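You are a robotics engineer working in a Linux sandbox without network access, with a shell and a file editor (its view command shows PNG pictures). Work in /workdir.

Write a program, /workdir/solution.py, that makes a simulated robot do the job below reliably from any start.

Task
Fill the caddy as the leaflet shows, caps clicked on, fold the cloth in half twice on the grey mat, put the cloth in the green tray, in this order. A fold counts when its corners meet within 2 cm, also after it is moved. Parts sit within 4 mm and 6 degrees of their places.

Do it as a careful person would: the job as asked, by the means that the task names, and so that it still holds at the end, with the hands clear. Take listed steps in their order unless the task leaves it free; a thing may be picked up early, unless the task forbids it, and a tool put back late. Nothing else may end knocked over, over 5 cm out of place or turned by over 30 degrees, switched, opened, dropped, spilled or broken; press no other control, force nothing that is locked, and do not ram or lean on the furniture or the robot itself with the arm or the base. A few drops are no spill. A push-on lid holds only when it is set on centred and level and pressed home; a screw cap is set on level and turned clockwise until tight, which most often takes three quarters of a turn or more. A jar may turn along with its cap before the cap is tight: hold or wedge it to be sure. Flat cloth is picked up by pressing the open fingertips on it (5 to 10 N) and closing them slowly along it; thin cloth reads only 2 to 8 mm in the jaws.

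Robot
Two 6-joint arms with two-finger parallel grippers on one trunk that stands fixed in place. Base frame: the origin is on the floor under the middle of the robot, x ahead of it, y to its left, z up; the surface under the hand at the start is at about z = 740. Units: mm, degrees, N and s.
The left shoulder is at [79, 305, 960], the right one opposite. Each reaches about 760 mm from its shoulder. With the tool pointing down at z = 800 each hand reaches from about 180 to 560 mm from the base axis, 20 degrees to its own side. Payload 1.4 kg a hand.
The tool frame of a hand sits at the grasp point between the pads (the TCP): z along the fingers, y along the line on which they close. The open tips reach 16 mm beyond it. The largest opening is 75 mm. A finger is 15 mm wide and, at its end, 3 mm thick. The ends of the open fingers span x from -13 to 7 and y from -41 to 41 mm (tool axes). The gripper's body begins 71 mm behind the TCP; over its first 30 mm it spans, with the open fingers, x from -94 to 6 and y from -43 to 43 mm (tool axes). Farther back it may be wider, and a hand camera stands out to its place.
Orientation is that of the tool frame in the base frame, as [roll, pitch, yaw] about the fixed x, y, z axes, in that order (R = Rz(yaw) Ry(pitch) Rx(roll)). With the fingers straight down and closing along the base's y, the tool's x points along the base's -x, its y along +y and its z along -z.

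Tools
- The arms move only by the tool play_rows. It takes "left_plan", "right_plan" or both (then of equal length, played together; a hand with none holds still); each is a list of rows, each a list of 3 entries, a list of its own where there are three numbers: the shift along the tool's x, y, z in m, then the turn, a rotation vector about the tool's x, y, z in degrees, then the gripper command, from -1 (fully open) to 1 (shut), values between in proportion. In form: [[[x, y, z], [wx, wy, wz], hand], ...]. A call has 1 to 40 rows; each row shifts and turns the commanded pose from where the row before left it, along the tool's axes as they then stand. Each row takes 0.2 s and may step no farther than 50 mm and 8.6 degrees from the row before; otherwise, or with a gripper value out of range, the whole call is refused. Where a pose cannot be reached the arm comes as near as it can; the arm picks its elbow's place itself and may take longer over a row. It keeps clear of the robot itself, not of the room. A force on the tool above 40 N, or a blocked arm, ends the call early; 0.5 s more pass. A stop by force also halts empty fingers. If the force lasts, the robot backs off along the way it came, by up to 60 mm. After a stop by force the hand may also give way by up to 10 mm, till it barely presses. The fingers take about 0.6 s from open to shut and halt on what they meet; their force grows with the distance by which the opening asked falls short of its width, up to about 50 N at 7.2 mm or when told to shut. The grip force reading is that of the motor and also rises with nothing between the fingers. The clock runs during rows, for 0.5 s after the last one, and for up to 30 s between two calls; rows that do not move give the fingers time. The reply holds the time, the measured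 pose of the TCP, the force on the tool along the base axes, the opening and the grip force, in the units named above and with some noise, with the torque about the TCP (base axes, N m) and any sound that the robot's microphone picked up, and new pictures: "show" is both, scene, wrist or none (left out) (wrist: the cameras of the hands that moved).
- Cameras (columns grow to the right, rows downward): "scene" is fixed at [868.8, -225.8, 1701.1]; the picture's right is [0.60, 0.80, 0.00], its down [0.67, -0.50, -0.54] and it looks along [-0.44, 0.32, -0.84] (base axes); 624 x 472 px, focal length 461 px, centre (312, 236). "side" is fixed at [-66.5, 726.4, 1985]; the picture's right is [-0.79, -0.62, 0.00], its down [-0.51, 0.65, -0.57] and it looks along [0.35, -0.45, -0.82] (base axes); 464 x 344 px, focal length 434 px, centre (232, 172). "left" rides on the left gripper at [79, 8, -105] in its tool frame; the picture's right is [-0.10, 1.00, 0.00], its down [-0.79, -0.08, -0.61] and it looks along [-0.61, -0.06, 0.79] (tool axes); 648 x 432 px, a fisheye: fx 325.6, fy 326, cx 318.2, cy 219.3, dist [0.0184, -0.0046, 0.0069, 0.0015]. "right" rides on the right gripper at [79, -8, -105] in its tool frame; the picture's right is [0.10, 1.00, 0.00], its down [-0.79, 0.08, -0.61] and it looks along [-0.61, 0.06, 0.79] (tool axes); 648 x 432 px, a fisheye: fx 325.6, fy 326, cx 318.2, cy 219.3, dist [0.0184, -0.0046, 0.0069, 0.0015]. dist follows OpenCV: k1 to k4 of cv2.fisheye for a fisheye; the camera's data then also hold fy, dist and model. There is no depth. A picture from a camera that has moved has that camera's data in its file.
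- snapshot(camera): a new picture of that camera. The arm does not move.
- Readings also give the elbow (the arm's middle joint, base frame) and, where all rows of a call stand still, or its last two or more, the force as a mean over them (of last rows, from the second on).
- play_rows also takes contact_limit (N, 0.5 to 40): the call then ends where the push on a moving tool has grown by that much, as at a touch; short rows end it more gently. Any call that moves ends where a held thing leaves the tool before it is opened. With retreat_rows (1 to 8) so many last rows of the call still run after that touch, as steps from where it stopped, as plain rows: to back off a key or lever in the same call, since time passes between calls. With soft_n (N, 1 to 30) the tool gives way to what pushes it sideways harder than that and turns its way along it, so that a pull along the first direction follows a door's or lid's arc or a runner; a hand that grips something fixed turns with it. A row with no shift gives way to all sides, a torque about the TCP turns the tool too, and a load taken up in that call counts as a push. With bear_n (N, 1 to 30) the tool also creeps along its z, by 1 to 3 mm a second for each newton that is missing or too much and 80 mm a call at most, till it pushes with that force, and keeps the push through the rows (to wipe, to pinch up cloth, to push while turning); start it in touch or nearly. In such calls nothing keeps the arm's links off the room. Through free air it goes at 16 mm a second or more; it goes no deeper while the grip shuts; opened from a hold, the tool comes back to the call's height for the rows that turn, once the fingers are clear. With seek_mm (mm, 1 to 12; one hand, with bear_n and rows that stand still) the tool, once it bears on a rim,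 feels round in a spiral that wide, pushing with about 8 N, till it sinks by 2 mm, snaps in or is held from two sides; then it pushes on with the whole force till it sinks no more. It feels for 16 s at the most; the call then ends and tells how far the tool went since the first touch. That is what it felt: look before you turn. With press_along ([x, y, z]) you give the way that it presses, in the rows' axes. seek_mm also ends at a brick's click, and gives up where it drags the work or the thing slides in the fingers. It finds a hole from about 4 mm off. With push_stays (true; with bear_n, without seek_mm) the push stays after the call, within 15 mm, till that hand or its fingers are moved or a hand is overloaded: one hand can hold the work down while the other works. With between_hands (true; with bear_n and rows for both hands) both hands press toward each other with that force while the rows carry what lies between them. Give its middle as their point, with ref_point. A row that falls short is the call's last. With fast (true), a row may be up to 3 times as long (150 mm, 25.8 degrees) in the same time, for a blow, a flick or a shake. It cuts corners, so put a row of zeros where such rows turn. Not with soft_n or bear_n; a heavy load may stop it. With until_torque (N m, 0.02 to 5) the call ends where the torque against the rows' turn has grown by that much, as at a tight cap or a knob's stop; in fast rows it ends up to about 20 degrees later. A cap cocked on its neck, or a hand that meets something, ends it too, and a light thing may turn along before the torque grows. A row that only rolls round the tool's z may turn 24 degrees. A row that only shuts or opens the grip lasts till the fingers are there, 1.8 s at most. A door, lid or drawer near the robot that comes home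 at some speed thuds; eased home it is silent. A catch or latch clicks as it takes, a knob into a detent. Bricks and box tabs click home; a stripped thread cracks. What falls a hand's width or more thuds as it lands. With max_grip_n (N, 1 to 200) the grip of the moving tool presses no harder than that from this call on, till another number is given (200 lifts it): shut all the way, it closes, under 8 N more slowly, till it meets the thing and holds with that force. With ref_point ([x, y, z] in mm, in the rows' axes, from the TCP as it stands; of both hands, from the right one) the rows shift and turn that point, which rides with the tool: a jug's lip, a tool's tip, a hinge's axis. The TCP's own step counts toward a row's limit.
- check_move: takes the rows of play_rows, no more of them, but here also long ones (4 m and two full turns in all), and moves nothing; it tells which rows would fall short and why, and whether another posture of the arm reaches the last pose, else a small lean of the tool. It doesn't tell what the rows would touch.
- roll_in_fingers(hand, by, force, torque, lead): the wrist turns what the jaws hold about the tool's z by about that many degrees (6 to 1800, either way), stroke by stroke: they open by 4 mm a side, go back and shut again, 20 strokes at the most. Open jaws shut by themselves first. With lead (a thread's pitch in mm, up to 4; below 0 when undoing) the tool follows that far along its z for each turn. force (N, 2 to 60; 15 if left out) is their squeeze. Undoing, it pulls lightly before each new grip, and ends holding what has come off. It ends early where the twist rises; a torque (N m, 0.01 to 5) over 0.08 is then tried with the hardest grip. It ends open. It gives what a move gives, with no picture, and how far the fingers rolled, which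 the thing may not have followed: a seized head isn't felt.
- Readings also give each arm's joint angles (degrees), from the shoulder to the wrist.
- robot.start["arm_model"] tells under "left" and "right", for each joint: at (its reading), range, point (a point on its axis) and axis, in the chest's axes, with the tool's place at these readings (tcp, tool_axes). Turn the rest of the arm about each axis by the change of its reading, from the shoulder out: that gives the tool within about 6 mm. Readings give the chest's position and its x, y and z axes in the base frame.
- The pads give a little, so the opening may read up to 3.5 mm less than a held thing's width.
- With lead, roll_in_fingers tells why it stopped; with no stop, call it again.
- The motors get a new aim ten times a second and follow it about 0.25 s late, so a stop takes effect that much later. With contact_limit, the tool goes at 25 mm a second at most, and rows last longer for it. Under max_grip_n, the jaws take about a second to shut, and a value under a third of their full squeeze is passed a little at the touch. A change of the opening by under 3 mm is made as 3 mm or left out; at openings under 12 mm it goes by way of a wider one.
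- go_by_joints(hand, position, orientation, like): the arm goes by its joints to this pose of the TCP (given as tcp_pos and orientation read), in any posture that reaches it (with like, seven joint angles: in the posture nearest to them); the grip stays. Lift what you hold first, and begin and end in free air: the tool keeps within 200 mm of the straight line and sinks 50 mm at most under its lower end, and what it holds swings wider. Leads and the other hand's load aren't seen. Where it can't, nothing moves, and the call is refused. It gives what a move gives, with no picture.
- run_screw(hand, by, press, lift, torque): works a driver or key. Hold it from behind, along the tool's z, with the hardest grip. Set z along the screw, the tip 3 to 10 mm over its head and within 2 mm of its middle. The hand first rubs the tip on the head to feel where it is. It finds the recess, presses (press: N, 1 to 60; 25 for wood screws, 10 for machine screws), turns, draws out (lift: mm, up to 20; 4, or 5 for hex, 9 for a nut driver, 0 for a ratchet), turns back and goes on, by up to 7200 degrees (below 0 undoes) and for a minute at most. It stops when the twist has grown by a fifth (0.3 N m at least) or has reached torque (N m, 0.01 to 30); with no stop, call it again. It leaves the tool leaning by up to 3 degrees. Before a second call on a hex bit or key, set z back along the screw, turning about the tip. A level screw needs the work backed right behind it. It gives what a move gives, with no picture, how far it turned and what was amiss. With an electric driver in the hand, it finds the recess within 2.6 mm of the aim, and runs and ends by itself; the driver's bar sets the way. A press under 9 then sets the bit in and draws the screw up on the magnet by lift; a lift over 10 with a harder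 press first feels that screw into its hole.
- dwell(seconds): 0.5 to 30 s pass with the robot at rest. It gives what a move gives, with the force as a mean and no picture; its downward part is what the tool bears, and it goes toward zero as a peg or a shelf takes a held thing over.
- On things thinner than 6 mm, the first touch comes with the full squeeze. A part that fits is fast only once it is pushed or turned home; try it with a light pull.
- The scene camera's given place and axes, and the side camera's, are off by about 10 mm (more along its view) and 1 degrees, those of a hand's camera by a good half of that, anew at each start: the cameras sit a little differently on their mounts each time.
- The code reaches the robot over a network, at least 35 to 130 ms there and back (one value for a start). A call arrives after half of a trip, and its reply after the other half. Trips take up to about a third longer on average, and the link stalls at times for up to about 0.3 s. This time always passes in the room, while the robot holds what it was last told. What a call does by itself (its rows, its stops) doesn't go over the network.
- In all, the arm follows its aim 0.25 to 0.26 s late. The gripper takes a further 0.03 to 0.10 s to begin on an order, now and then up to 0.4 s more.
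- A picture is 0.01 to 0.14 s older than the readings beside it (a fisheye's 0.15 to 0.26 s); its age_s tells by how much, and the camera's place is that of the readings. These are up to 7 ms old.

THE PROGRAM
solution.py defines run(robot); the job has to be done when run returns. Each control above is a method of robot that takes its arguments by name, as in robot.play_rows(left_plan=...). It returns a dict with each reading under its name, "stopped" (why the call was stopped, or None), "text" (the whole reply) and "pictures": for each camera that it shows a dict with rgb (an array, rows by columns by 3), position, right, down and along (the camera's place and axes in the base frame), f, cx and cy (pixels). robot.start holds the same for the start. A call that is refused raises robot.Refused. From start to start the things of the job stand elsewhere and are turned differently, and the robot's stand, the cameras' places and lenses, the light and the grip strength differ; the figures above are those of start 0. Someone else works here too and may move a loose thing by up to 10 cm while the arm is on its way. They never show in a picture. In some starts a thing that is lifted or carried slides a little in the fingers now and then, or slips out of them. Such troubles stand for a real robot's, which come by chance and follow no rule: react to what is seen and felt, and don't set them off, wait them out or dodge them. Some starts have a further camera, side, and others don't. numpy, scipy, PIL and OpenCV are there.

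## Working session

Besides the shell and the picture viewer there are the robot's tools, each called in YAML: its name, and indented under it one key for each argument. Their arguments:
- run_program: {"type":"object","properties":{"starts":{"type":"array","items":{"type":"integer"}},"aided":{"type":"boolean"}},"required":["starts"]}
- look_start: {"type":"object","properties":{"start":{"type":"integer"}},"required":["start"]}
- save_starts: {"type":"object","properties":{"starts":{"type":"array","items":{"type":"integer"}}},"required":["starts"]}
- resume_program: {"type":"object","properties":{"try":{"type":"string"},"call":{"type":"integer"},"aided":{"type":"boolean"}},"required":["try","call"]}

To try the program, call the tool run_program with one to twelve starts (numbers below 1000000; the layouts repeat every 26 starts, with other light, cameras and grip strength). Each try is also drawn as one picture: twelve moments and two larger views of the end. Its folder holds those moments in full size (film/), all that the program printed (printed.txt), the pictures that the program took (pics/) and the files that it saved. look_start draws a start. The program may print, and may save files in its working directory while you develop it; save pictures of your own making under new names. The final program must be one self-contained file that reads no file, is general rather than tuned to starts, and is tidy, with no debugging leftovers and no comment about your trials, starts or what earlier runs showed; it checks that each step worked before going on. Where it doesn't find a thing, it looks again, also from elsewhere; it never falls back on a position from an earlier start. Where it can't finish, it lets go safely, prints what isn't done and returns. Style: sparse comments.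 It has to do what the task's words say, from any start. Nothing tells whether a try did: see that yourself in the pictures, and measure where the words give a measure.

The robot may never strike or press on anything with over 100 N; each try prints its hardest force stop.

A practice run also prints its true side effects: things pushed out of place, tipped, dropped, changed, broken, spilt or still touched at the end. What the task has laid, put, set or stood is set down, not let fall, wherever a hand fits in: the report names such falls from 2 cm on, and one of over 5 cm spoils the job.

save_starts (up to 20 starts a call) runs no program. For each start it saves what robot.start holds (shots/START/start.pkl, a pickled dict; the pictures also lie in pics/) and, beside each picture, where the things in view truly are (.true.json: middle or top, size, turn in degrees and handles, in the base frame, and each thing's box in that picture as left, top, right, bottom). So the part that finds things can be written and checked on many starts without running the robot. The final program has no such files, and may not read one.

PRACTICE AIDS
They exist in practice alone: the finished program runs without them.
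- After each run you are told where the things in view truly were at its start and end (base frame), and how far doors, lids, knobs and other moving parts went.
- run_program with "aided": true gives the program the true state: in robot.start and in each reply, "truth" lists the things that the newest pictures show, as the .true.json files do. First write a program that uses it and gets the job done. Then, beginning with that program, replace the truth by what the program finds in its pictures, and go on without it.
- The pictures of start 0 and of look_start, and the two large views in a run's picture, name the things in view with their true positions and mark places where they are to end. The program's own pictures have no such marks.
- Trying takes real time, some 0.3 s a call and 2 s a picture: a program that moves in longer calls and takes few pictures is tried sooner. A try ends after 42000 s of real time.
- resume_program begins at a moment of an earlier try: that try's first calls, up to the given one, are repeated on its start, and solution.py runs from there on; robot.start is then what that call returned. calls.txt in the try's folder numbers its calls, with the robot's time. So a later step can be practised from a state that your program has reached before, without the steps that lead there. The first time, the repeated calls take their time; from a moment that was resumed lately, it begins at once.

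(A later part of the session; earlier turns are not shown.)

```bash
cd /workdir && cat src/m_cloth.*
```

```text
SIDE = 308.
HAND = {'left': 1, 'right': -1}
PEEL = [(-178, 80, 50, 40), (-130, 98, 52, 5), (-66, 68, 46, -35), (-20, 20, 26, -45)]
WALL = Pose([-99.5, 0, 14])


class Folder(Pincher):
    """Folds the cloth and puts it into the tray."""

    def near_corners(self):
        """The left and the right corner of the edge that faces the robot."""
        views, (x, y, _) = [], self.mat.p
        for arm in self.arms * 3:
            views += self.tour(arm, self.on_mat(-80, 60 * HAND[arm.side]), 4)
            with suppress(Stuck):
                outline, cut = cloth_outline(views, Map(x - 260, x + 300, y - 320, y + 320, 2), MAT + 2)
                corners = corners_of(outline)
                left, right = map(level, np.roll(corners, -np.argmax(corners @ [-1, 1]), 0)[:2])
                if not cut.any() and abs(norm(left - right) - SIDE) < 25:
                    self.park(arm)
                    return {self.left: left, self.right: right}
        raise Stuck('the cloth was not found lying open')

    def holding(self, arm, spot, way, pitch=0., also=()):
        """The pose that brings the held cloth to a spot."""
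        return self.posture(arm, spot, way, arm.facing, range(-60, 61, 3), pitch, 10, also, range(-40, 41, 10), apart=False)

    def pick(self, arm, corner, edges, depth, layers, facings):
        """Looks at a corner, whose edges face two ways, and scoops it up; returns its place and whether it is held."""
        def place():
            options = []
            for twist, facing in product(range(-40, 41, 8), facings):
                with suppress(Stuck):
                    way = rot(2, twist) @ -unit(sum(edges))
                    tool, width = self.astride(arm, corner, way, facing, depth, layers)
                    options.append((slant(tool) ** 2 + .7 * (layers * twist) ** 2 + 500 * (facing != facings[0]), facing, tool, way, width))
            if not options:
                raise Stuck('the cloth is out of reach')
            _, arm.facing, *stance = min(options, key=lambda option: option[0])
            return stance

        for aside in (0, 30, 0, -30, 0):
            tool, _, width = place()
            with suppress(Stuck):
                self.hover(arm, tool.shifted(abs(aside) * UP - aside * level(tool.R[:, 0], 0)), width)
            view = self.look(arm)
            seen = cloth_corner([view], corner, *edges, self.ground(corner) + 2 * layers - 1, 60)
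            self.tell('end ' + arm.side, seen, view)  # dev
            if seen is not None:
                miss = seen - corner
                corner = seen if layers == 1 else corner + miss * min(.4, 4 / max(norm(miss), 1))
                if not aside and (layers > 1 or norm(miss) < 15):
                    break
        facings = [arm.facing]
        tool, way, width = place()
        if jaw(width) != arm.grip:
            self.grip(arm, width)
        return corner, way, self.scoop(arm, tool, way, layers)

    def unroll(self, hinges, depth, layers, iron=3):
        """Sets the held pleats down, each at a spot and facing a way; the front finger lets go, and the rear one combs and presses them flat."""
        low, wide, comb = 5 + 2 * layers, min(depth + 8, 44 if layers < 4 else 30), depth - K('comb', 12)
        tools = {arm: self.holding(arm, spot + low * UP, way, also=[(comb + wide / 2) * way]) for arm, (spot, way) in hinges.items()}

        def poses(*vias):
            return {arm: [tools[arm].shifted(on * way + up * UP + np.copysign(wide / 2, tools[arm].R[:, 1] @ way) * tools[arm].R[:, 1]) for on, up in vias]
                    for arm, (_, way) in hinges.items()}

        self.carry({arm: [tool] for arm, tool in tools.items()}, free=False)
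        for arm, tool in tools.items():
            self.settle(arm, (tool * Pose(TIP)).p, TIP, 1.5, 2)
        self.tell('laid%.0f' % slant(tool))  # dev
        self.carry(poses((0, 0)), 6, wide)
        self.carry(poses((comb, 1)), 6)
        self.tell('combed', None, self.look(arm))  # dev
        if iron:
            self.carry(poses((comb, 1 - low)), 4, free=False)
            self.play({arm: np.linspace(arm.order, self.bearing_on(arm, -iron * UP, TIP), 4)[1:] for arm in hinges})
        self.carry(poses((comb, 12), (comb, 38)), 12, free=False)

    def take_corners(self, corners):
        """Each hand takes a near corner and they pull the edge between them taut."""
        axes = rot(2, bearing(corners[self.left] - corners[self.right]) - 90)
        (ahead, left, _), insets = axes.T, {}
        for more in (0, 4, 12, 12, 24):
            for arm in [arm for arm in self.arms if arm not in insets]:
                hand = HAND[arm.side]
                corners[arm], _, held = self.pick(arm, corners[arm], (-ahead, hand * left), K('h', 30) - 2 * hand + more, 1, (-hand, hand))
                if held:
                    insets[arm] = level(arm.grasp - corners[arm], 0) @ axes
                else:
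                    self.rise(arm)
            if len(insets) == 2:
                down = {arm: arm.tool() for arm in self.arms}
                with suppress(Slipped):
                    self.carry({arm: [down[arm].shifted(30 * UP + HAND[arm.side] * left * shift) for shift in (0, 12)] for arm in self.arms}, free=False)
                log('   insets', *[v[:2].round() for v in insets.values()], 'span %.0f' % ((self.tip(self.left) - self.tip(self.right)) @ left))  # dev
                insets = {arm: inset for arm, inset in insets.items() if arm.opening > HELD}
                if len(insets) == 2:
                    self.insets, self.span = insets, norm(self.tip(self.left) - self.tip(self.right))
                    return
                self.carry({arm: [down[arm].shifted((3 if arm in insets else 30) * UP)] for arm in self.arms})
        raise Stuck('a corner of the cloth could not be picked up')

    def site(self):
        """Where the cloth's far edge is to lie, and the arm that then best reaches both its ends."""
        options = []
        for arm, x, y in product(self.arms, (20, 0, -20), (-8, 7, 22)):
            edge = self.mat * flat(x, y, 0)
            left, right = edge.carry(np.array([[0, SIDE / 2, 0], [0, -SIDE / 2, 0]]))
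            tilt = lambda arm, spot, yaw, facing, *leans: slant(self.posture(arm, spot, edge.R @ heading(yaw), facing, *leans, width=60, twists=(-15, 0, 15)))
            with suppress(Stuck):
                tilts = np.array([tilt(self.left, left + 20 * heading(60), 45, -1), 1.4 * tilt(arm, left, -135, 1, [0]), tilt(arm, right, -45, 1), 2 * max(440 - edge.p[0], 0)])
                options.append((tilts @ tilts + .3 * ((x - 10) ** 2 + (y - 7) ** 2), edge, arm))
        return min(options, key=lambda option: option[0], default=(0, self.mat, self.left))[1:]

    def far_corners(self, corners, radius):
        left = unit(corners[self.left] - corners[self.right])
        for arm in self.arms:
            view = self.look(arm)
            seen = cloth_corner([view], corners[arm], np.cross(left, UP), HAND[arm.side] * left, MAT + 1, radius)
            self.tell('far ' + arm.side, seen, view)  # dev
            corners[arm] = corners[arm] if seen is None else seen
        log('  at', *(self.mat.inv().carry(np.array(list(corners.values())))[:, :2].round()))  # dev
        return Pose(sum(corners.values()) / 2, rot(2, bearing(corners[self.left] - corners[self.right]) - 90))

    def stretched(self, edge, back, up, yaw):
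        """Where each hand holds its corner, and the way it faces, so far back and up from where the held edge is to lie."""
        return {arm: ((edge * Pose([-back - self.insets[arm][0], HAND[arm.side] * self.span / 2 - K('bias', 3), up])).p,
                      edge.R @ heading(HAND[arm.side] * yaw)) for arm in self.arms}

    def spread(self, edge, *vias):
        self.carry({arm: [self.holding(arm, *self.stretched(edge, *via)[arm]) for via in vias] for arm in self.arms}, 12, free=False)

    def fold_once(self):
        """Both hands take the near corners, draw the cloth to the near part of the mat and lay them on the far ones."""
        self.fixtures[0] = box(-2000, 2000, -2000, 2000, 0, TABLE + 22)
        goal, self.peeler = self.site()
        log('   site', (self.mat.inv() * goal).p[:2], self.peeler.side)  # dev
        self.take_corners(self.near_corners())
        goal = goal * flat(-5, 6, 0, 5)
        corners = {arm: (goal * Pose([20, HAND[arm.side] * SIDE / 2, 0])).p for arm in self.arms}
        self.spread(goal, (50, 235, 0))
        miss = (goal.inv() * self.far_corners(corners, 70)).p
        self.spread(goal * flat(-np.clip(miss[0], 10, 70), -np.clip(miss[1], -30, 30), 0), (50, 235, 0), (105, 165, 0))
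        self.spread(self.far_corners(corners, 70), (135, 130, 10), (65, 62, 32))
        edge = self.far_corners(corners, 40)
        self.spread(edge, (20, 22, 45))
        self.unroll(self.stretched(edge, K('short', 4), 0, 45), max(map(norm, self.insets.values())), 1)
        self.ends = corners
        self.tell('opened')  # dev
        for arm, end in ((self.right, self.right), (self.peeler, self.left)):
            self.even_up(arm, corners[end], (edge.R[:, 0], HAND[end.side] * edge.R[:, 1]), K('in1', 9), K('close1', 9))

    def fold_again(self):
        """One hand peels the left end over: first toward the crease, which flips the end, then out to the right corners."""
        arm, corner, target = self.peeler, self.ends[self.left], self.ends[self.right]
        across = unit(target - corner)
        ahead = np.cross(UP, across)
        self.park(self.other(arm))
        for depth in K('deep', (35, 46, 48)):
            corner, way, held = self.pick(arm, corner, (ahead, -across), depth, 2, [1])
            down = arm.tool()
            self.carry({arm: [down.shifted(22 * UP + 5 * way), self.holding(arm, level(arm.grasp + 42 * way, MAT + 38), way)]}, 12)
            view = self.look(arm)
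            self.tell('raised', None, view)  # dev
            if held and not self.left_behind(view, corner + 25 * way, way):
                break
            self.carry({arm: [down.shifted(22 * UP + 5 * way), down.shifted(2 * UP)]}, 8, free=False)
            self.carry({arm: [down.shifted(4 * UP - way * depth / 2)]}, 5, depth)
            self.rise(arm)
        else:
            raise Stuck('the two left corners could not be picked up')
        inset = level(arm.grasp - corner, 0)
        hinge = target + (inset @ ahead + K('hx', -2)) * ahead - (inset @ across - K('hy', 0)) * across
        log('   inset %.0f %.0f' % (inset @ ahead, inset @ across))  # dev
        self.carry({arm: [self.holding(arm, hinge + on * across - back * ahead + up * UP, rot(2, -yaw) @ across) for on, back, up, yaw in K('peel', PEEL)]}, K('step', 12))
        self.unroll({arm: (hinge, unit(across + ahead))}, norm(inset), 2)
        self.stack = target, (ahead, across)
        self.even_up(self.right, *self.stack, K('in2', 0), K('close', 6))

    def even_up(self, arm, corner, edges, inset, leeway):
        """Slides the top layer till its tip lies on the corner below, so far inside it."""
        out = unit(sum(edges))
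        self.park(self.other(arm))
        with suppress(Stuck):
            for tries_left in range(K('slides', 4), -1, -1):
                view = self.watch(arm, corner - 15 * out)
                outmost, top = cloth_corner([view], corner, *edges, corner[2] + 3, 30), top_corner(view, corner, out)
                self.tell('above', None, view); C = self.corners(); lo, hi = (2, 3) if norm(C[0] - C[1]) < 150 else (3, 0) if arm is self.left else (2, 1)  # dev
                uv = lambda p: None if p is None else (np.array([out, np.cross(UP, out)]) @ (p - C[lo])).round()  # dev
                log('    c%d%d' % (lo, hi), uv(corner), 'outmost', uv(outmost), 'top', uv(top), uv(C[hi])); top = level(C[hi], corner[2]) if K('truth', 0) else top  # dev
                if top is None or not tries_left:
                    break
                jutting = 0 if outmost is None or norm(outmost - top) < 8 else max((outmost - corner) @ out - 6, 0)
                shift = corner + np.clip((top - corner) @ out, -inset - jutting, -inset) * out - top
                if norm(shift) < leeway:
                    break
                self.pat(arm, top - 28 * out + 4 * UP, out, K('fs', 1.), shift * min(1, 18 / norm(shift)))

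    def left_behind(self, view, corner, inward):
        """Tells whether a picture still shows cloth where a corner lay."""
        spots = corner + np.concatenate([depth * rot(2, np.arange(-30, 31, 10)) @ unit(inward) for depth in (12, 15, 18)])
        log('   blue %.2f' % blueness(view, spots), view.sees(spots).sum())  # dev
        return blueness(view, spots) > .5

    def tray_place(self):
        return flat(*self.tray.pose.p[:2], TABLE, (bearing(self.tray.pose.R[:, 0]) + 45) % 90 - 45)

    def tray_grip(self, place, goal):
        """The poses in which the right hand holds the tray's near wall before and after it has slid, and turned as far as may be."""
        arm, options, shift = self.right, [], goal.p - place.p
        for facing in (1, -1):
            with suppress(Stuck):
                tool = self.posture(arm, (place * WALL).p, place.R[:, 0], facing, also=[40 * UP, 1.1 * shift, shift + 40 * UP], width=26, skip=[self.tray])
                for part in (1, .5, 0):
                    end = Pose(goal.p, rot(2, part * bearing(goal.R[:, 0] @ place.R)) @ place.R) * place.inv() * tool
                    options += [(slant(tool) - 60 * part - 5 * facing, tool, end)] * bool(slack(arm.joints(end)) > 2)
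        if not options:
            raise Stuck('the tray is out of reach')
        return min(options, key=lambda option: option[0])[1:]

    def shift_tray(self, goal):
        arm = self.right
        for attempt in range(5):
            self.park(self.left)
            place = self.tray_place()
            if norm(goal.p - place.p) < 22 + 2 * attempt and abs(bearing(goal.R[:, 0] @ place.R)) < 11 + 3 * attempt:
                return
            tool, end = self.tray_grip(place, goal)
            self.grip(arm, 26)
            self.travel(arm, arm.joints(tool * Pose(-35 * UP)))
            self.settle(arm, (tool * Pose(TIP - 30 * UP)).p, TIP, 2)
            with suppress(Halted):
                self.glide(arm, tool, 10)
                self.grip(arm, 0, 6, max_grip_n=12)
                self.glide(arm, end, 8, False)
            self.tray.pose = (end * tool.inv() * self.tray.pose).shifted(level(self.tip(arm) - (end * Pose(TIP)).p, 0))
            self.grip(arm, 26)
            self.glide(arm, arm.tool() * Pose(-40 * UP))
            self.find(self.tray)
            log('   tray tilt %.0f' % slant(tool), (self.tray_place().p - goal.p)[:2].round(), '%.0f -> %.0f (%.0f)' % tuple(bearing(p.R[:, 0]) for p in (place, self.tray_place(), goal)))  # dev
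        raise Stuck('the tray could not be slid along')

    def dock(self, corner):
        """A place for the tray beside the mat, within reach and with its diagonal toward the pack."""
        y = self.on_mat(0, -322)[1]
        easy, utmost = SHOULDER['right'][0] + np.sqrt(np.square([490, 512]) - (y - SHOULDER['right'][1]) ** 2)
        x = np.clip(self.tray.pose.p[0], min(corner[0] + 70, easy), np.clip(corner[0] + 70, easy, utmost))
        return flat(x, y, TABLE, np.clip(.4 * (bearing([x, y] - corner[:2]) + 45), -14, 0))

    def trailing(self, spot, way, vias):
        """Poses, so far back and up from a spot, in which the right hand holds the corners along the slope of the pack behind them."""
        return [self.holding(self.right, spot - back * way + up * UP, np.cross(UP, way), pitch=K('pitch', 27) + up * K('slope', .25)) for back, up in vias]

    def all_lifted(self, corner, edges):
        """The left camera looks under the lifted corners for one that has stayed."""
        out, stayed = unit(sum(edges)), False
        with suppress(Stuck):
            view = self.watch(self.left, corner, 80 * edges[0] - 330 * edges[1] + 250 * UP)
            self.tell('lifted', None, view)  # dev
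            stayed = self.left_behind(view, corner - 6 * out, rot(2, -12) @ -out)
        self.park(self.left)
        return not stayed

    def nip(self, corner, edges):
        """The right hand takes the very tips of the corners between its fingers, which twists them but leaves no crease."""
        arm, out = self.right, unit(sum(edges))
        arm.facing = -1
        grip = lambda spot, width: self.posture(arm, spot, np.cross(UP, out), -1, [0], K('pitch', 27), width, [40 * UP], (0, -8, 8, -16, 16))
        for depth, force in zip(K('d', (6, 9, 12, 16)), (3.5, 6, 8, 8)):
            spot = corner - depth * out
            self.hover(arm, grip(spot, 70), 70)
            view = self.look(arm)
            outmost = cloth_corner([view], corner, *edges, MAT + 5)
            self.tell('stack', [corner] + [outmost] * (outmost is not None), view)  # dev
            width = 56 if outmost is None else np.clip(26 + 2.83 * max(edges @ (outmost - spot)), 50, 72)
            self.grip(arm, width)
            if self.straddle(arm, grip(spot, width), force):
                self.tell('gripped')  # dev
                down, lift = arm.tool(), self.trailing(level(self.tip(arm)), out, K('lift', [(0, 20), (6, 45), (20, 70)]))
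                with suppress(Slipped):
                    self.carry({arm: lift}, 8)
                    if arm.opening > HELD and self.all_lifted(corner, edges):
                        return
                    self.carry({arm: lift[::-1] + [down.shifted(2 * UP)]}, 8, free=False)
            self.carry({arm: [arm.tool()] * 4}, 5, 45)
            self.rise(arm)
        raise Stuck('the corners of the pack could not be picked up')

    def tow(self):
        """Draws the pack low over the rim into the tray, so that the upper layers ride along, and lets go."""
        arm, start, tray = self.right, level(self.tip(self.right), TABLE + 4), self.tray_place()
        way = tray.R @ heading(-45)
        skew = bearing(tray.p + 112 * way - start) - bearing(way)
        spot = level(tray.p + K('corner', 110) * rot(2, np.clip(skew / 4, -3, 3)) @ way, TABLE + 4)
        last, high = rot(2, -skew / 3) @ way, K('high', 75)
        first = spot - 105 * last - start
        log('   drape skew %.0f' % skew, 'tilt %.0f' % slant(self.trailing(spot, way, [(0, 7)])[0]))  # dev
        self.carry({arm: self.trailing(start, unit(first), [(-25, high), (20 - norm(first), high)])
                    + self.trailing(spot, last, [(85, high - 15), (30, 35)]) + self.trailing(spot, way, [(0, K('drop', 7))])}, 12)
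        self.turned = rot(2, bearing(way) + skew / 4 + 45)  # dev
        self.tell('down')  # dev
        self.grip(arm, 28)
        spot = level(self.tip(arm), TABLE + 4)
        self.carry({arm: self.trailing(spot, way, [(0, 22), (0, 57)])})
        self.tell('freed')  # dev
        return spot, way

    def flatten(self, corner, out):
        """Pats the corners down if they stand up, which shows from a slant, and evens them up."""
        edges = rot(2, np.array([45, -45])) @ out
        for back in K('pats', (20, 12)):
            views = [self.watch(self.right, corner, offset) for offset in (170 * (UP - out), 200 * UP)]
            tips = [cloth_corner([view], corner, *edges, corner[2], 60) for view in views]
            self.tell('aslant', None, views[0])  # dev
            if any(tip is None for tip in tips):
                return
            slopes = [(tip - view.pose.p) @ out / (view.pose.p - corner)[2] for tip, view in zip(tips, views)]
            height = (tips[1] - tips[0]) @ out / (slopes[1] - slopes[0])
            log('    height %.0f' % height, (self.corners()[[2, 1, 0, 3], 2] - corner[2]).round())  # dev
            if height < K('stand', 17):
                return self.even_up(self.right, level(tips[1], corner[2]), edges, K('in3', 6), K('close3', 11))
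            self.pat(self.right, corner - back * out + 3 * UP, out)
            self.tell('patted')  # dev

    def stow(self):
        """The right hand draws the tray within reach, tows the pack into it and slides it back."""
        corner, edges = self.stack
        self.find(self.tray)
        home = self.tray_place()
        self.shift_tray(self.dock(corner))
        self.nip(corner, edges)
        corner, out = self.tow()
        with suppress(Stuck):
            self.flatten(corner, out)
        self.shift_tray(home)
        if blueness(self.find(self.tray), self.tray.pose.carry(circle(0, 0, 8, 45))) < .8:
            raise Stuck('the cloth does not lie in the tray')
```

```bash
cd /workdir && cat src/l_pinch.*
```

```text
TIP = np.array([.75, 0, 16])
LEANS = range(-30, 61, 3)
HELD = 1.1
THICK = {1: 1.5, 2: 2.2, 4: 3.3}
PRESS = {1: (2, 8), 2: (1.5, 3.5), 4: (3.5, 10)}


def fingertip(R):
    """The lowest point of the shut fingers, in the tool's axes."""
    return TIP + np.multiply.outer(np.clip(R[..., 2, 0] / .1, -1, 1), [-6.25, 0, 0])


def slant(tool):
    return float(np.degrees(np.arccos(-tool.R[2, 2])))


def level(spot, z=MAT):
    return np.r_[spot[:2], z]


def cloth_corner(views, rough, one, other, z, radius=40.):
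    """Where the cloth's edges that face the two directions meet near a spot; None if that is out of sight."""
    grid = Map(rough[0] - 2 * radius, rough[0] + 2 * radius, rough[1] - 2 * radius, rough[1] + 2 * radius, 1.)
    layers = tint(grid.layers(views, z), 'cloth')
    blue = cv2.morphologyEx(np.uint8(cv2.GaussianBlur(np.float32(consensus(layers)), (0, 0), .8) > .5), cv2.MORPH_OPEN, np.ones((3, 3), np.uint8))
    _, labels, stats, _ = cv2.connectedComponentsWithStats(blue)
    if stats[1:, 4].max(initial=0) < 500:
        return None
    points = grid.spots(z)[labels == 1 + stats[1:, 4].argmax()]
    tip = points[(points @ (one + other)).argmax()]
    near = points[norm(points - tip) < 20] - tip
    corner = tip + one * np.percentile(near @ one, 99.5) + other * np.percentile(near @ other, 99.5)
    unseen = np.isnan(layers).all(0)[norm(grid.xy - corner[:2]) < 5]
    return None if unseen.any() or norm((corner - rough)[:2]) > radius else level(corner)


def top_corner(view, rough, out):
    """The tip of the pack's top layer near a corner that points a way, by the shade along its edges; None if it is not seen."""
    grid = Map(-80, 25, -80, 25, .5)
    spots = rough + grid.spots(8) @ rot(2, 45 - bearing(out))
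    colour, seen = sample(view.colour, view.pixels(spots)), view.sees(spots)
    shade, blue = np.log(colour.sum(-1) + .05), cv2.GaussianBlur(np.float32(tint(colour, 'cloth')), (0, 0), 1.5)
    offsets = Map(-36, 36.1, -36, 36.1, .5).xy
    smear = lambda image, weight: cv2.filter2D(np.float32(image), -1, np.float32(share(weight)))

    def edge(across, along):
        band = lambda image, at: smear(image, np.exp(-((across - at) / .8) ** 2 - (along / 4) ** 2))
        step = band(shade, -1.2) - band(shade, 1.2) - .3 * (band(shade, -4) - band(shade, 4))
        on_cloth = band(blue, 2.5) ** 2
        sure = (np.clip((step - .012) / .04, 0, 1) * on_cloth + .45 * (1 - on_cloth)) * band(blue, -2) ** 2 * (band(seen, 0) > .99)
        return smear(sure, np.exp(-(across / .6) ** 2 + along / 25) * (along < 0))

    one, other = (np.max([edge(*np.moveaxis(axes @ rot(2, angle)[:2, :2], -1, 0)) for angle in range(-21, 22, 3)], 0) for axes in (offsets, offsets[..., ::-1]))
    score = (2 * np.sqrt(np.abs(one * other)) - .003 * grid.xy.sum(-1)) * (norm(grid.xy + 8) < 32)
    return level(spots.reshape(-1, 3)[score.argmax()], rough[2]) if score.max() > .6 else None


def blueness(view, spots):
    """The share of the spots in sight that have the cloth's colour."""
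    seen = view.sees(spots)
    return float(np.sum(tint(sample(view.colour, view.pixels(spots)), 'cloth') * seen) / max(seen.sum(), 1))


class Pincher(Filler):
    """Picks up, carries and smooths cloth."""

    def tip(self, arm):
        return (arm.tool() * Pose(TIP)).p

    def off_mat(self, spot):
        return np.abs(self.mat.inv().carry(spot[None])[0, :2]).max() - MAT_HALF

    def ground(self, spot):
        return MAT if self.off_mat(spot) < 4 else TABLE

    def posture(self, arm, spot, way, facing, leans=LEANS, pitch=0., width=40., also=(), twists=(0,), apart=True, skip=()):
        """A pose that brings the fingertips to a spot, closing along the way, tilted and twisted as little as reach and room allow.

        The same axes must also serve at the given shifts from the spot."""
        leaned, pitched, twisted = np.array(list(product(leans, range(-39, 64, 3), twists)), float).T
        R = turn(np.outer(twisted, UP)) @ turn(np.outer(-leaned, np.cross(UP, way))) @ aim(bearing(way) + 90 * facing, pitched)
        tools = Pose(spot - R @ TIP + 6.25 * np.abs(R[:, 2, :1]) * UP, R)
        cost = leaned ** 2 + .4 * (pitched - pitch) ** 2 + .5 * twisted ** 2 + (twisted / 6.5) ** 4
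        joints = [arm.joints(tools.shifted(shift)) for shift in [0 * UP, *also]]
        good = np.nonzero(np.all([slack(q) >= 4 for q in joints], 0))[0]
        good = good[np.argsort(cost[good])][:800]
        for q in joints * bool(len(good)):
            balls = arm.balls(q[good], width)
            height = np.where(balls[..., 3] > 0, balls[..., 2] - balls[..., 3] - MAT - 15, np.inf).min(-1)
            room = np.minimum(gap(self.obstacles(arm, skip)[1:], balls, 15), height + 5)
            if apart:
                room = np.minimum(room, gap(self.other(arm).solids(), balls, 55) - 40)
            cost[good] += np.where(room > 4, 3 * (15 - room) ** 2, np.inf)
        if np.isinf(cost[good].min(initial=np.inf)):
            raise Stuck('the cloth is out of reach')
        return tools[good[cost[good].argmin()]]

    def carry(self, vias, step=15., width=None, free=True):
        """Takes each arm straight from pose to pose, all in step, while the fingers may open to a width."""
        paths, last = {arm: [] for arm in vias}, {arm: arm.tool() for arm in vias}
        for goals in zip(*vias.values()):
            n = int(max(max(norm(goal.p - last[arm].p) / step, norm(turn_of(last[arm].R.T @ goal.R)) / 5) for arm, goal in zip(vias, goals))) + 1
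            for arm, goal in zip(vias, goals):
                path = arm.joints(last[arm].toward(goal, np.arange(n + 1) / n))
                good = np.nonzero(slack(path) > -3)[0]
                if not len(good):
                    raise Stuck('the cloth is out of reach')
                paths[arm] += list(resample(path[good], np.interp(np.arange(1, n + 1), good, np.arange(len(good)))))
                last[arm] = goal
        if width is None:
            self.follow({arm: np.array(path) for arm, path in paths.items()}, free)
        else:
            self.play({arm: arm.orders(path) for arm, path in paths.items()}, [arm.grip] + [jaw(opening) for opening in np.linspace(13, width, len(paths[arm]) - 1)])

    def touch(self, arm, tool, force, point=None):
        """Lowers the fingertips to a pose and presses with them."""
        point = fingertip(tool.R) if point is None else point
        self.glide(arm, tool.shifted(12 * UP))
        self.settle(arm, tool.p + tool.R @ point + 10 * UP, point, 1.2)
        self.nudge(arm, -11 * UP, point, free=False)
        self.play({arm: np.linspace(arm.order, self.bearing_on(arm, force, point), 4)[1:]})

    def sideways(self, arm, shift):
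        """The change of the motor orders that shifts the fingertips a little."""
        return np.r_[np.linalg.solve(arm.levers(fingertip(arm.tool().R))[:, :3], shift), 0, 0, 0]

    def astride(self, arm, edge, way, facing, depth, layers):
        """The pose and opening with one fingertip outside an edge and the other so deep on the cloth, both clear of the mat's rim."""
        out = min(range(6, 23, 4), key=lambda out: -4 < self.off_mat(edge - out * way) < 10)
        depth = min(range(depth, min(depth + 17, 72 - out), 4) or [72 - out], key=lambda depth: -3 < self.off_mat(edge + depth * way) < 12)
        outer, inner, width = self.ground(edge - out * way), self.ground(edge + depth * way) + THICK[layers], depth + out
        spot = level(edge + way * (depth - out) / 2, (outer + inner) / 2)
        return self.posture(arm, spot, way, facing, [np.degrees((inner - outer) / width)], width=width, also=[40 * UP, way * width / 2]), width

    def rise(self, arm, height=35.):
        goal = self.tip(arm) + height * UP
        for _ in range(3):
            with suppress(Halted):
                return self.nudge(arm, goal - self.tip(arm), TIP, 3)

    def hover(self, arm, tool, width):
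        self.grip(arm, width, max_grip_n=200)
        self.travel(arm, arm.joints(tool.shifted(40 * UP)))

    def watch(self, arm, spot, offset=200 * UP):
        """A picture of a spot from about so far off, past the open fingers."""
        draw = lambda low, high: self.chance.uniform(low, high, 4000)
        R = turn(np.degrees(np.arccos(unit(offset)[2])) * unit(np.cross(UP, offset))) @ aim(draw(-180, 180), draw(-40, 5), draw(-22, 22))
        offsets = -norm(offset) * R @ SIGHT
        q = arm.joints(Pose(spot + offsets - R @ arm.mount.p, R))
        cost, good = norm((q - arm.q) * EFFORT) / 6 + norm(offsets - offset), np.nonzero(slack(q) > 5)[0]
        good = good[np.argsort(cost[good])][:300]
        if len(good):
            balls = arm.balls(q[good], OPEN)
            good = good[(gap(self.obstacles(arm), balls) > 12) & (gap(self.other(arm).solids(), balls, 50) > 40)]
        if not len(good):
            raise Stuck('no camera can be brought over the cloth')
        self.travel(arm, q[good[0]])
        self.grip(arm, OPEN)
        return self.look(arm)

    def pat(self, arm, spot, out, force=3.5, shift=0 * UP):
        """Presses the shut fingers on the cloth, and slides its top layer along."""
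        tool = self.posture(arm, spot, np.cross(UP, out), -1, [0], 8, 0, [40 * UP, shift], (0, -8, 8, -16, 16))
        self.hover(arm, tool, 0)
        self.touch(arm, tool, -force * UP)
        goal = self.tip(arm) + shift
        for _ in range(3):
            miss = level(goal - self.tip(arm), 0)
            if norm(miss) > 2.5:
                self.play({arm: arm.order + np.outer([.33, .67, 1], self.sideways(arm, miss))})
        self.relax(arm)
        self.rise(arm)

    def scoop(self, arm, tool, way, layers):
        """The inner finger holds the cloth down while the outer one sweeps the edge up against it; tells whether that caught it.

        The hand's lean keeps the outer finger on the ground, also up the mat's edge."""
        self.touch(arm, tool, PRESS[layers] @ np.array([way, -UP]))
        self.fingers(arm, way)  # dev
        widths, tool = np.r_[np.linspace(arm.opening, 13, int(arm.opening / 5)), 0, 0, 0], arm.tool()
        pin = self.tip(arm) + way * arm.opening / 2
        drops = [self.ground(pin) + THICK[layers] - self.ground(pin - (width - 6 * (width < widths[0])) * way) for width in widths]
        leans = np.degrees(drops / np.maximum(widths, 16) - drops[0] / widths[0]).clip(max=90 * (layers > 1 or drops[0] > THICK[1] + 1))
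        tools = Pose(pin - np.outer(widths / 2, way), turn(np.outer(leans, np.cross(way, UP))) @ tool.R) * Pose(-TIP)
        changes = arm.joints(tools) - arm.joints(tool)
        if not np.isfinite(changes).all():
            changes = np.outer((widths[0] - widths) / 2, self.sideways(arm, way))
        with suppress(Slipped):
            self.play({arm: arm.order + changes[1:]}, [arm.grip] + [jaw(width) for width in widths[1:-1]])
        self.fingers(arm, way)  # dev
        return self.clinch(arm)

    def straddle(self, arm, tool, force):
        """Both fingers slide over the ground and gather what lies between them; tells whether they hold it."""
        self.touch(arm, tool, -7 * UP)
        self.play({arm: np.linspace(arm.order, self.bearing_on(arm, -force * UP, fingertip(tool.R)), 3)[1:]})
        self.fingers(arm, tool.R[:, 1])  # dev
        widths = np.r_[np.linspace(arm.opening, 13, int(arm.opening / 6))[1:], 0, 0]
        with suppress(Slipped):
            self.play({arm: [arm.order] * len(widths)}, [jaw(width) for width in widths])
        self.fingers(arm, tool.R[:, 1])  # dev
        return self.clinch(arm)

    def clinch(self, arm):
        """Sees that the fingers are shut, and stops pressing down; tells whether they hold cloth."""
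        if arm.opening > 5:
            self.grip(arm, 0)
        arm.grasp = self.tip(arm)
        with suppress(Slipped):
            self.relax(arm)
        return HELD < arm.opening < 9
```

```bash
cd /workdir && cat src/g_motion.py && cat src/c_arm.py
```

```text
PARK = {'left': np.array([10., -28., 98., 85., 0., 0.]), 'right': np.array([-25., -28., 98., 85., 0., 0.])}
EFFORT = np.array([1.5, 1.5, 1., .7, .7, .4])
ROBOT = [box(-100, 170, -430, 430, 785, 860), rod(860, 1800, 50)] + [rod(-100, 40, 62).at(Pose(p)) for p in SHOULDER.values()]


def jaw(width):
    return float(np.clip(1 - 2 * width / OPEN, -1, 1))


def resample(values, times):
    return np.stack([np.interp(times, np.arange(len(values)), column) for column in np.transpose(values)], -1)


class Motion:
    """Moves the arms among the obstacles."""

    def __init__(self, robot):
        self.robot = robot
        self.left, self.right = self.arms = [Arm(side, robot.start) for side in ('left', 'right')]
        self.fixtures, self.things = [], []
        self.chance = np.random.default_rng(1)
        self.snaps = 0

    def other(self, arm):
        return self.right if arm is self.left else self.left

    def scenery(self, skip=()):
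        return [solid for thing in self.things if thing not in skip and all(thing is not arm.held for arm in self.arms)
                for solid in thing.solids()]

    def obstacles(self, arm, skip=()):
        return self.fixtures + [solid.at(arm.base) for solid in ROBOT] + self.scenery(skip)

    def play(self, orders, grips=None, **options):
        """Sends each arm its motor orders, cut into rows that the robot accepts."""
        if not all(np.isfinite(o).all() for o in orders.values()):
            raise Stuck('a pose is out of reach')
        sizes = [np.maximum(norm(shift) / 42, norm(swing) / 7.5) for shift, swing in (arm.steps(o) for arm, o in orders.items())]
        times = np.concatenate([k + np.arange(1, n + 1) / n for k, n in enumerate(np.max(sizes, 0).astype(int) + 1)])
        rows = {arm: resample(np.c_[np.r_[[arm.order], o], np.r_[arm.grip, [arm.grip] * len(o) if grips is None else grips]], times)
                for arm, o in orders.items()}
        for part in np.array_split(np.arange(len(times)), (len(times) + 39) // 40):
            plans = {arm.side + '_plan': arm.rows(r[part, :6], r[part, 6]) for arm, r in rows.items()}
            try:
                reply = self.robot.play_rows(**plans, **options)
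            except self.robot.Refused as refusal:
                raise Stuck(str(refusal))
            self.snaps += any(line.startswith('heard') and ('snap' in line or 'click' in line) for line in reply['text'].splitlines())
            for arm, r in rows.items():
                arm.order, arm.grip = r[part[-1], :6], r[part[-1], 6]
                arm.read(reply)
            if reply['stopped'] or 'fell short' in reply['text'] or 'out of reach' in reply['text']:
                for arm in rows:
                    arm.order = arm.q.copy()
                raise (Slipped if 'held thing' in reply['text'] else Halted)(reply['stopped'] or 'a pose was out of reach')
        return reply

    def follow(self, paths, free=True):
        """Takes the arms along paths of joint angles; in free air, what they miss corrects the next orders."""
        self.play({arm: arm.orders(path) for arm, path in paths.items()})
        for arm, path in paths.items():
            if free:
                arm.order = arm.order + .4 * np.clip(arm.q - path[-1], -1.5, 1.5)

    def glide(self, arm, goal, step=20., free=True):
        path = arm.line(goal, step)
        if slack(path).min() < -1:
            raise Stuck('a straight move is out of reach')
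        self.follow({arm: path}, free)

    def nudge(self, arm, shift, point=(0., 0., 0.), rows=1, free=True):
        """Shifts a point of the tool a little, by the three strong joints, which move more finely than the wrist."""
        change = np.linalg.solve(arm.levers(point)[:, :3], shift)
        moved = np.r_[np.abs(change) > .025, [False] * 3]
        path = arm.q + np.outer(np.arange(1, rows + 1) / rows, np.r_[change, 0, 0, 0] * moved)
        self.play({arm: np.where(moved, arm.orders(path), arm.order)})
        if free:
            arm.order = arm.order + .5 * moved * np.clip(arm.q - path[-1], -1, 1)

    def settle(self, arm, target, point=(0., 0., 0.), within=.7, tries=4):
        for _ in range(tries):
            miss = target - (arm.tool() * Pose(point)).p
            if norm(miss * [1, 1, .5]) < within:
                break
            self.nudge(arm, miss, point, int(norm(miss) / 10) + 1)

    def grip(self, arm, width, rows=4, **options):
        for _ in range(3):
            with suppress(Halted):
                return self.play({arm: [arm.order] * rows}, [jaw(width)] * rows, **options)
        raise Stuck('the fingers do not move')

    def bearing_on(self, arm, force, point):
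        """Motor orders with which a point of the tool pushes with a force on what it touches."""
        give = np.degrees(force @ arm.levers(point)) / STIFFNESS
        arm.lead = np.sign(give)
        return arm.q + give + STICTION * np.tanh(give / .3)

    def look(self, arm):
        reply = self.play({arm: [arm.order]}, show='wrist')
        return View(arm, reply['pictures'][arm.side]['rgb'])

    def route(self, arm, goal, margin=25.):
        """Joint angles to pass on a free way to the goal."""
        solids, load = self.obstacles(arm) + self.other(arm).solids(), arm.load()
        ends = np.array([arm.q, goal])
        tools = arm.tool(ends)
        near = gap(solids, arm.balls(ends, arm.opening, load), margin)
        if near[1] < -8:
            raise Stuck('something is in the way of the arm')

        def clear(q):
            way = norm(arm.tool(q).p[:, None] - tools.p)
            need = np.minimum((near + .2 * way).min(1), margin) - 2
            return (gap(solids, arm.balls(q, arm.opening, load), margin) >= need) & (slack(q) >= min(0, slack(ends).min()))

        nodes = [ends - [0, lift, 0, 0, 0, 0] for lift in (5, 10, 17, 25, 35)]
        nodes += [arm.joints(tools.shifted(way * d)) for d in (30, 70, 130) for way in (UP, -tools.R[..., 2], UP - tools.R[..., 2])]
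        nodes += [np.c_[ends[:, 0], [PARK[arm.side][1:]] * 2]]
        nodes += [ends - [0, 12, 0, 0, 0, 0] + self.chance.normal(0, 12, (2, 6)) / EFFORT for _ in range(20)]
        nodes = np.concatenate(nodes)
        nodes = nodes[slack(nodes) > 0]
        nodes = np.r_[ends, nodes[clear(nodes)]]
        cost, passed = norm((nodes[:, None] - nodes) * EFFORT) + 4, set()
        while True:
            length, before = sparse.csgraph.dijkstra(cost, False, 1, True)
            if np.isinf(length[0]):
                raise Stuck('there is no free way for the arm')
            way = [0]
            while way[-1] != 1:
                way.append(before[way[-1]])
            for a, b in zip(way, way[1:]):
                if (a, b) not in passed and not clear(np.linspace(nodes[a], nodes[b], int(cost[a, b] / 1.5) + 2)).all():
                    cost[a, b] = cost[b, a] = 0
                    break
                passed.add((a, b))
            else:
                return nodes[way[1:]]

    def travel(self, arm, goal):
        if np.abs(goal - arm.q).max() > 1:
            self.follow({arm: arm.sweep(self.route(arm, goal))})

    def park(self, arm):
        self.travel(arm, PARK[arm.side])
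FLEX = np.array([0., .035, .065, .13, .35, 0.])
BACKLASH = .11
STICTION = np.array([.24, .25, .2, .15, .15, .15])
STIFFNESS = np.radians([80e3, 80e3, 80e3, 10e3, 10e3, 10e3])
LINK_MASS = [0., 1.47, .98, .47, .4, .8]
OPEN = 75.


class Stuck(Exception):
    """A step that did not work."""


class Lost(Stuck):
    """A thing that is nowhere to be seen."""


class Halted(Stuck):
    """A move that ended early."""


class Slipped(Halted):
    """A thing that has left the fingers."""


def joint_axes(frames):
    return [frame[..., k] for frame, k in zip(frames, (2, 1, 1, 1, 2, 0))]


def droop(side, q):
    """Degrees by which the links hang off their motors under their own weight."""
    origins, frames, _, _ = chain(side, q)
    centres = [origins[0], (origins[1] + origins[2]) / 2, (origins[2] + origins[3]) / 2 + 20 * frames[2][..., 2],
               (origins[3] + origins[4]) / 2, origins[4] + 20 * frames[4][..., 0], origins[4] + frames[5] @ [80., 0., -10.]]
    torque = np.stack([sum(np.sum(np.cross(centres[k] - origins[j], -.00981 * LINK_MASS[k] * UP) * axis, -1)
                           for k in range(j, 6)) for j, axis in enumerate(joint_axes(frames))], -1)
    return FLEX * torque + BACKLASH * np.tanh(torque / .05)


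class Arm:
    """One arm. Its joint angles are those of the motors; its poses are true ones, as far as it is calibrated."""

    def __init__(self, side, reply):
        self.side = side
        self.offsets = np.zeros(6)
        self.mount = Pose(*MOUNT[side])
        self.base = Pose()
        self.lens = Lens(reply['pictures'][side])
        self.lead = np.zeros(6)
        self.grip = -1.
        self.held = self.hold = self.grasp = None
        self.read(reply)
        self.order = self.q.copy()

    def read(self, reply):
        self.q = inverse(self.side, *pose_of(reply, self.side))
        if not np.all(np.abs(self.q - joints_of(reply, self.side)) < 3):
            self.q = joints_of(reply, self.side)
        self.q[0] -= BACKLASH * self.lead[0]
        self.opening = reply[self.side + '_grip_width']
        self.force = np.array(reply.get(self.side + '_mean force', reply[self.side + '_ft_force']), float)

    def tool(self, q=None):
        q = self.q if q is None else q
        return self.base * Pose(*forward(self.side, q + self.offsets + droop(self.side, q)))

    def joints(self, tool):
        local = (self.base.inv() * tool)[...]
        q = inverse(self.side, local.p, local.R) - self.offsets
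        return q - droop(self.side, q - droop(self.side, q))

    def balls(self, q, opening, load=None):
        """Balls that cover the arm from the elbow on, and what it holds."""
        origins, frames, _, _ = chain(self.side, q + self.offsets)
        fore = [origins[2] + frames[2] @ [x, 0., z] for x, z in ((0, 0), (60, 55), (120, 60), (180, 60), (245, 60))]
        centres = self.base.carry(np.stack(fore + [origins[4], origins[4] + 55 * frames[4][..., 2]], -2))
        radii = np.broadcast_to(np.array([48., 38, 36, 36, 44, 44, 42])[:, None], centres.shape[:-1] + (1,))
        hand = hand_balls(self.side, opening)
        hand = hand if load is None else np.r_[hand, load]
        return np.concatenate([carry_balls(self.tool(q), hand), np.concatenate([centres, radii], -1)], -2)

    def load(self):
        return carry_balls(self.hold, self.held.shape.balls) if self.held else None

    def solids(self):
        """The arm as an obstacle for the other one."""
        balls, half = self.balls(self.q, self.opening)[-8:], self.opening / 2
        balls = np.r_[balls, [[*(balls[1, :3] + SHOULDER[self.side]) / 2, 70]]]
        hand = [box(-97, 9, -47, 47, -103, -69), box(0, 97, -26, 26, -123, -87)]
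        hand += [box(x, 7, -half - thick, half + thick, z - 18, z) for x, thick, z in ((-24, 5, 16), (-43, 12, -2), (-62, 19, -20), (-88, 27, -38), (-88, 27, -52))]
        return [Solid(Pose(centre), [0, 0, 0], pad=r) for *centre, r in balls] + [solid.at(self.tool()) for solid in hand]

    def levers(self, point, q=None):
        """Millimetres that a point of the tool moves for a degree of each joint."""
        q = self.q if q is None else q
        return ((self.tool(q + .01 * np.eye(6)) * Pose(point)).p - (self.tool(q) * Pose(point)).p).T / .01

    def line(self, goal, step=25., start=None):
        start = start or self.tool()
        n = int(max(norm(goal.p - start.p) / step, norm(turn_of(start.R.T @ goal.R)) / 5)) + 1
        return self.joints(start.toward(goal, np.arange(1, n + 1) / n))

    def sweep(self, vias, step=30.):
        """A path through joint space, in steps that rows can take."""
        path, start = [], self.q
        for via in vias:
            poses = self.tool(np.linspace(start, via, 25))
            shift = norm(np.diff(poses.p, axis=0)).max()
            swing = norm(turn_of(np.swapaxes(poses.R[:-1], 1, 2) @ poses.R[1:])).max()
            ticks = np.linspace(0, 1, int(24 * max(shift / step, swing / 6)) + 2)
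            path += list(start + np.outer(np.r_[ticks[1] / 2, ticks[1:-1], 1 - ticks[1] / 3, 1], via - start))
            start = via

    def orders(self, path):
        """Motor orders for a path: each joint is led by as much as friction keeps it back."""
        orders, last = [], self.q
        for q in path:
            moved = np.abs(q - last) > .02
            self.lead = np.where(moved, np.sign(q - last), self.lead)
            last = np.where(moved, q, last)
            orders.append(last + STICTION * self.lead)
        return np.array(orders)

    def steps(self, orders):
        poses = Pose(*forward(self.side, np.r_[[self.order], orders]))
        steps = poses[:-1].inv() * poses[1:]
        return steps.p, turn_of(steps.R)

    def rows(self, orders, grips):
        return [[(p / 1000).tolist(), w.tolist(), float(g)] for p, w, g in zip(*self.steps(orders), grips)]
```

```bash
cd /workdir && ls runs/149_start5 | head -30; cut -c1-200 runs/149_start5/printed.txt | tail -20; grep -n -i "short\|leant" runs/149_start5/text.txt | cut -c1-500
```

```text
calls.txt
film
film.png
log.pkl
out.txt
pics
printed.txt
solution.py
states.pkl
text.txt
v_014_end-left.jpg
v_025_end-right.jpg
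v_037_end-left.jpg
v_048_end-left.jpg
v_058_far-left.jpg
v_059_far-right.jpg
v_061_far-left.jpg
v_062_far-right.jpg
v_064_far-left.jpg
v_065_far-right.jpg
calls 67 real 433
68:67 play_rows {'left_plan': 22, 'right_plan': 22} 165.0 None ['left hand out of reach, approached as far as the arm can: row 21 (row 21: joint 6 at its end (1 is at the shoulder); short by 4.0 mm and 4.0 degrees)']
```

```bash
cd /workdir && grep -n "def slack" -B3 -A8 src/a_kin.py; grep -n "RANGE\|LIMIT" src/*.py | head; tail -30 runs/149_start5/out.txt | cut -c1-200
```

```text
99-    return np.stack([q1, q2, q3, wrap(np.degrees(s) + 90 - q2 - q3), q5, q6], -1)
100-
101-
102:def slack(q):
103-    """Degrees left to the nearest joint limit (the stretched elbow counts as one)."""
104-    room = np.minimum(q - Q_LOW - [0, 0, 20, 0, 0, 0], Q_HIGH - q).min(-1)
105-    return np.where(np.isnan(room), -99., room)
106-
107-
108-def joints_of(reply, side):
109-    a = reply[side + '_joint angles']
110-    s = -1 if side == 'left' else 1
VARIANT {'deep': (42, 48, 50), 'doubt': True}
   site [0. 7.] right
end left      14 c3  118, 172,  4| -307, -25, -3| -305, -43,  0| 306 288 top 17 42.1 75.0 err 0.0,-2.2
     pinch left tilt 14 z -2.0 0.9 -> 0.9 inner slid -4.0 opening 0.0
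end right     25 c3  116, 172,  4| -300, -26, -3| -305, -43,  0| 305 288 top 17 0.0 38.0 err -1.7,0.2
     pinch right tilt 5 z 1.3 1.4 -> 1.1 inner slid 3.6 opening 2.3
end left      37 c3  116, 172,  4| -300, -26, -3| -281, -19,  0| 285 288 top 17 45.5 2.3 err -2.3,-1.7
     pinch left tilt 14 z -1.9 0.9 -> 0.6 inner slid -6.0 opening 4.1
end left      48 c3  116, 172,  4| -285, -37, -3| -281, -19,  0| 271 288 top 17 58.0 2.3 err -14.9,6.9
     pinch left tilt 7 z -1.5 0.9 -> 0.6 inner slid 4.3 opening 3.0
   insets [29. 23.] [ 34. -30.] span 261
far left      58 c3    2, 173,  1|  -99, -45,241|  -91,  12,232| 251 307 top 253 2.8 2.3 UNSEEN
far right     59 c3    2, 173,  1|  -99, -45,241|  -91,  12,232| 251 307 top 253 2.8 2.3 err 1.5,-2.2
  at [  2. 168.] [  20. -136.]
far left      61 c3  -12, 170,  1| -155, -48,174| -155,   6,163| 253 307 top 182 2.8 2.3 err 1.6,0.9
far right     62 c3  -12, 170,  1| -155, -48,174| -155,   6,163| 253 307 top 182 2.8 2.3 err 0.9,-2.2
  at [-10. 171.] [  13. -138.]
far left      64 c3  -12, 170,  1|  -91, -32, 71|  -93,  13, 60| 262 307 top 86 2.8 2.3 err 0.8,0.3
far right     65 c3  -12, 170,  1|  -91, -32, 71|  -93,  13, 60| 262 307 top 86 2.8 2.3 err 1.4,-0.1
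  at [-11. 170.] [  13. -136.]
STUCK a pose was out of reach
```

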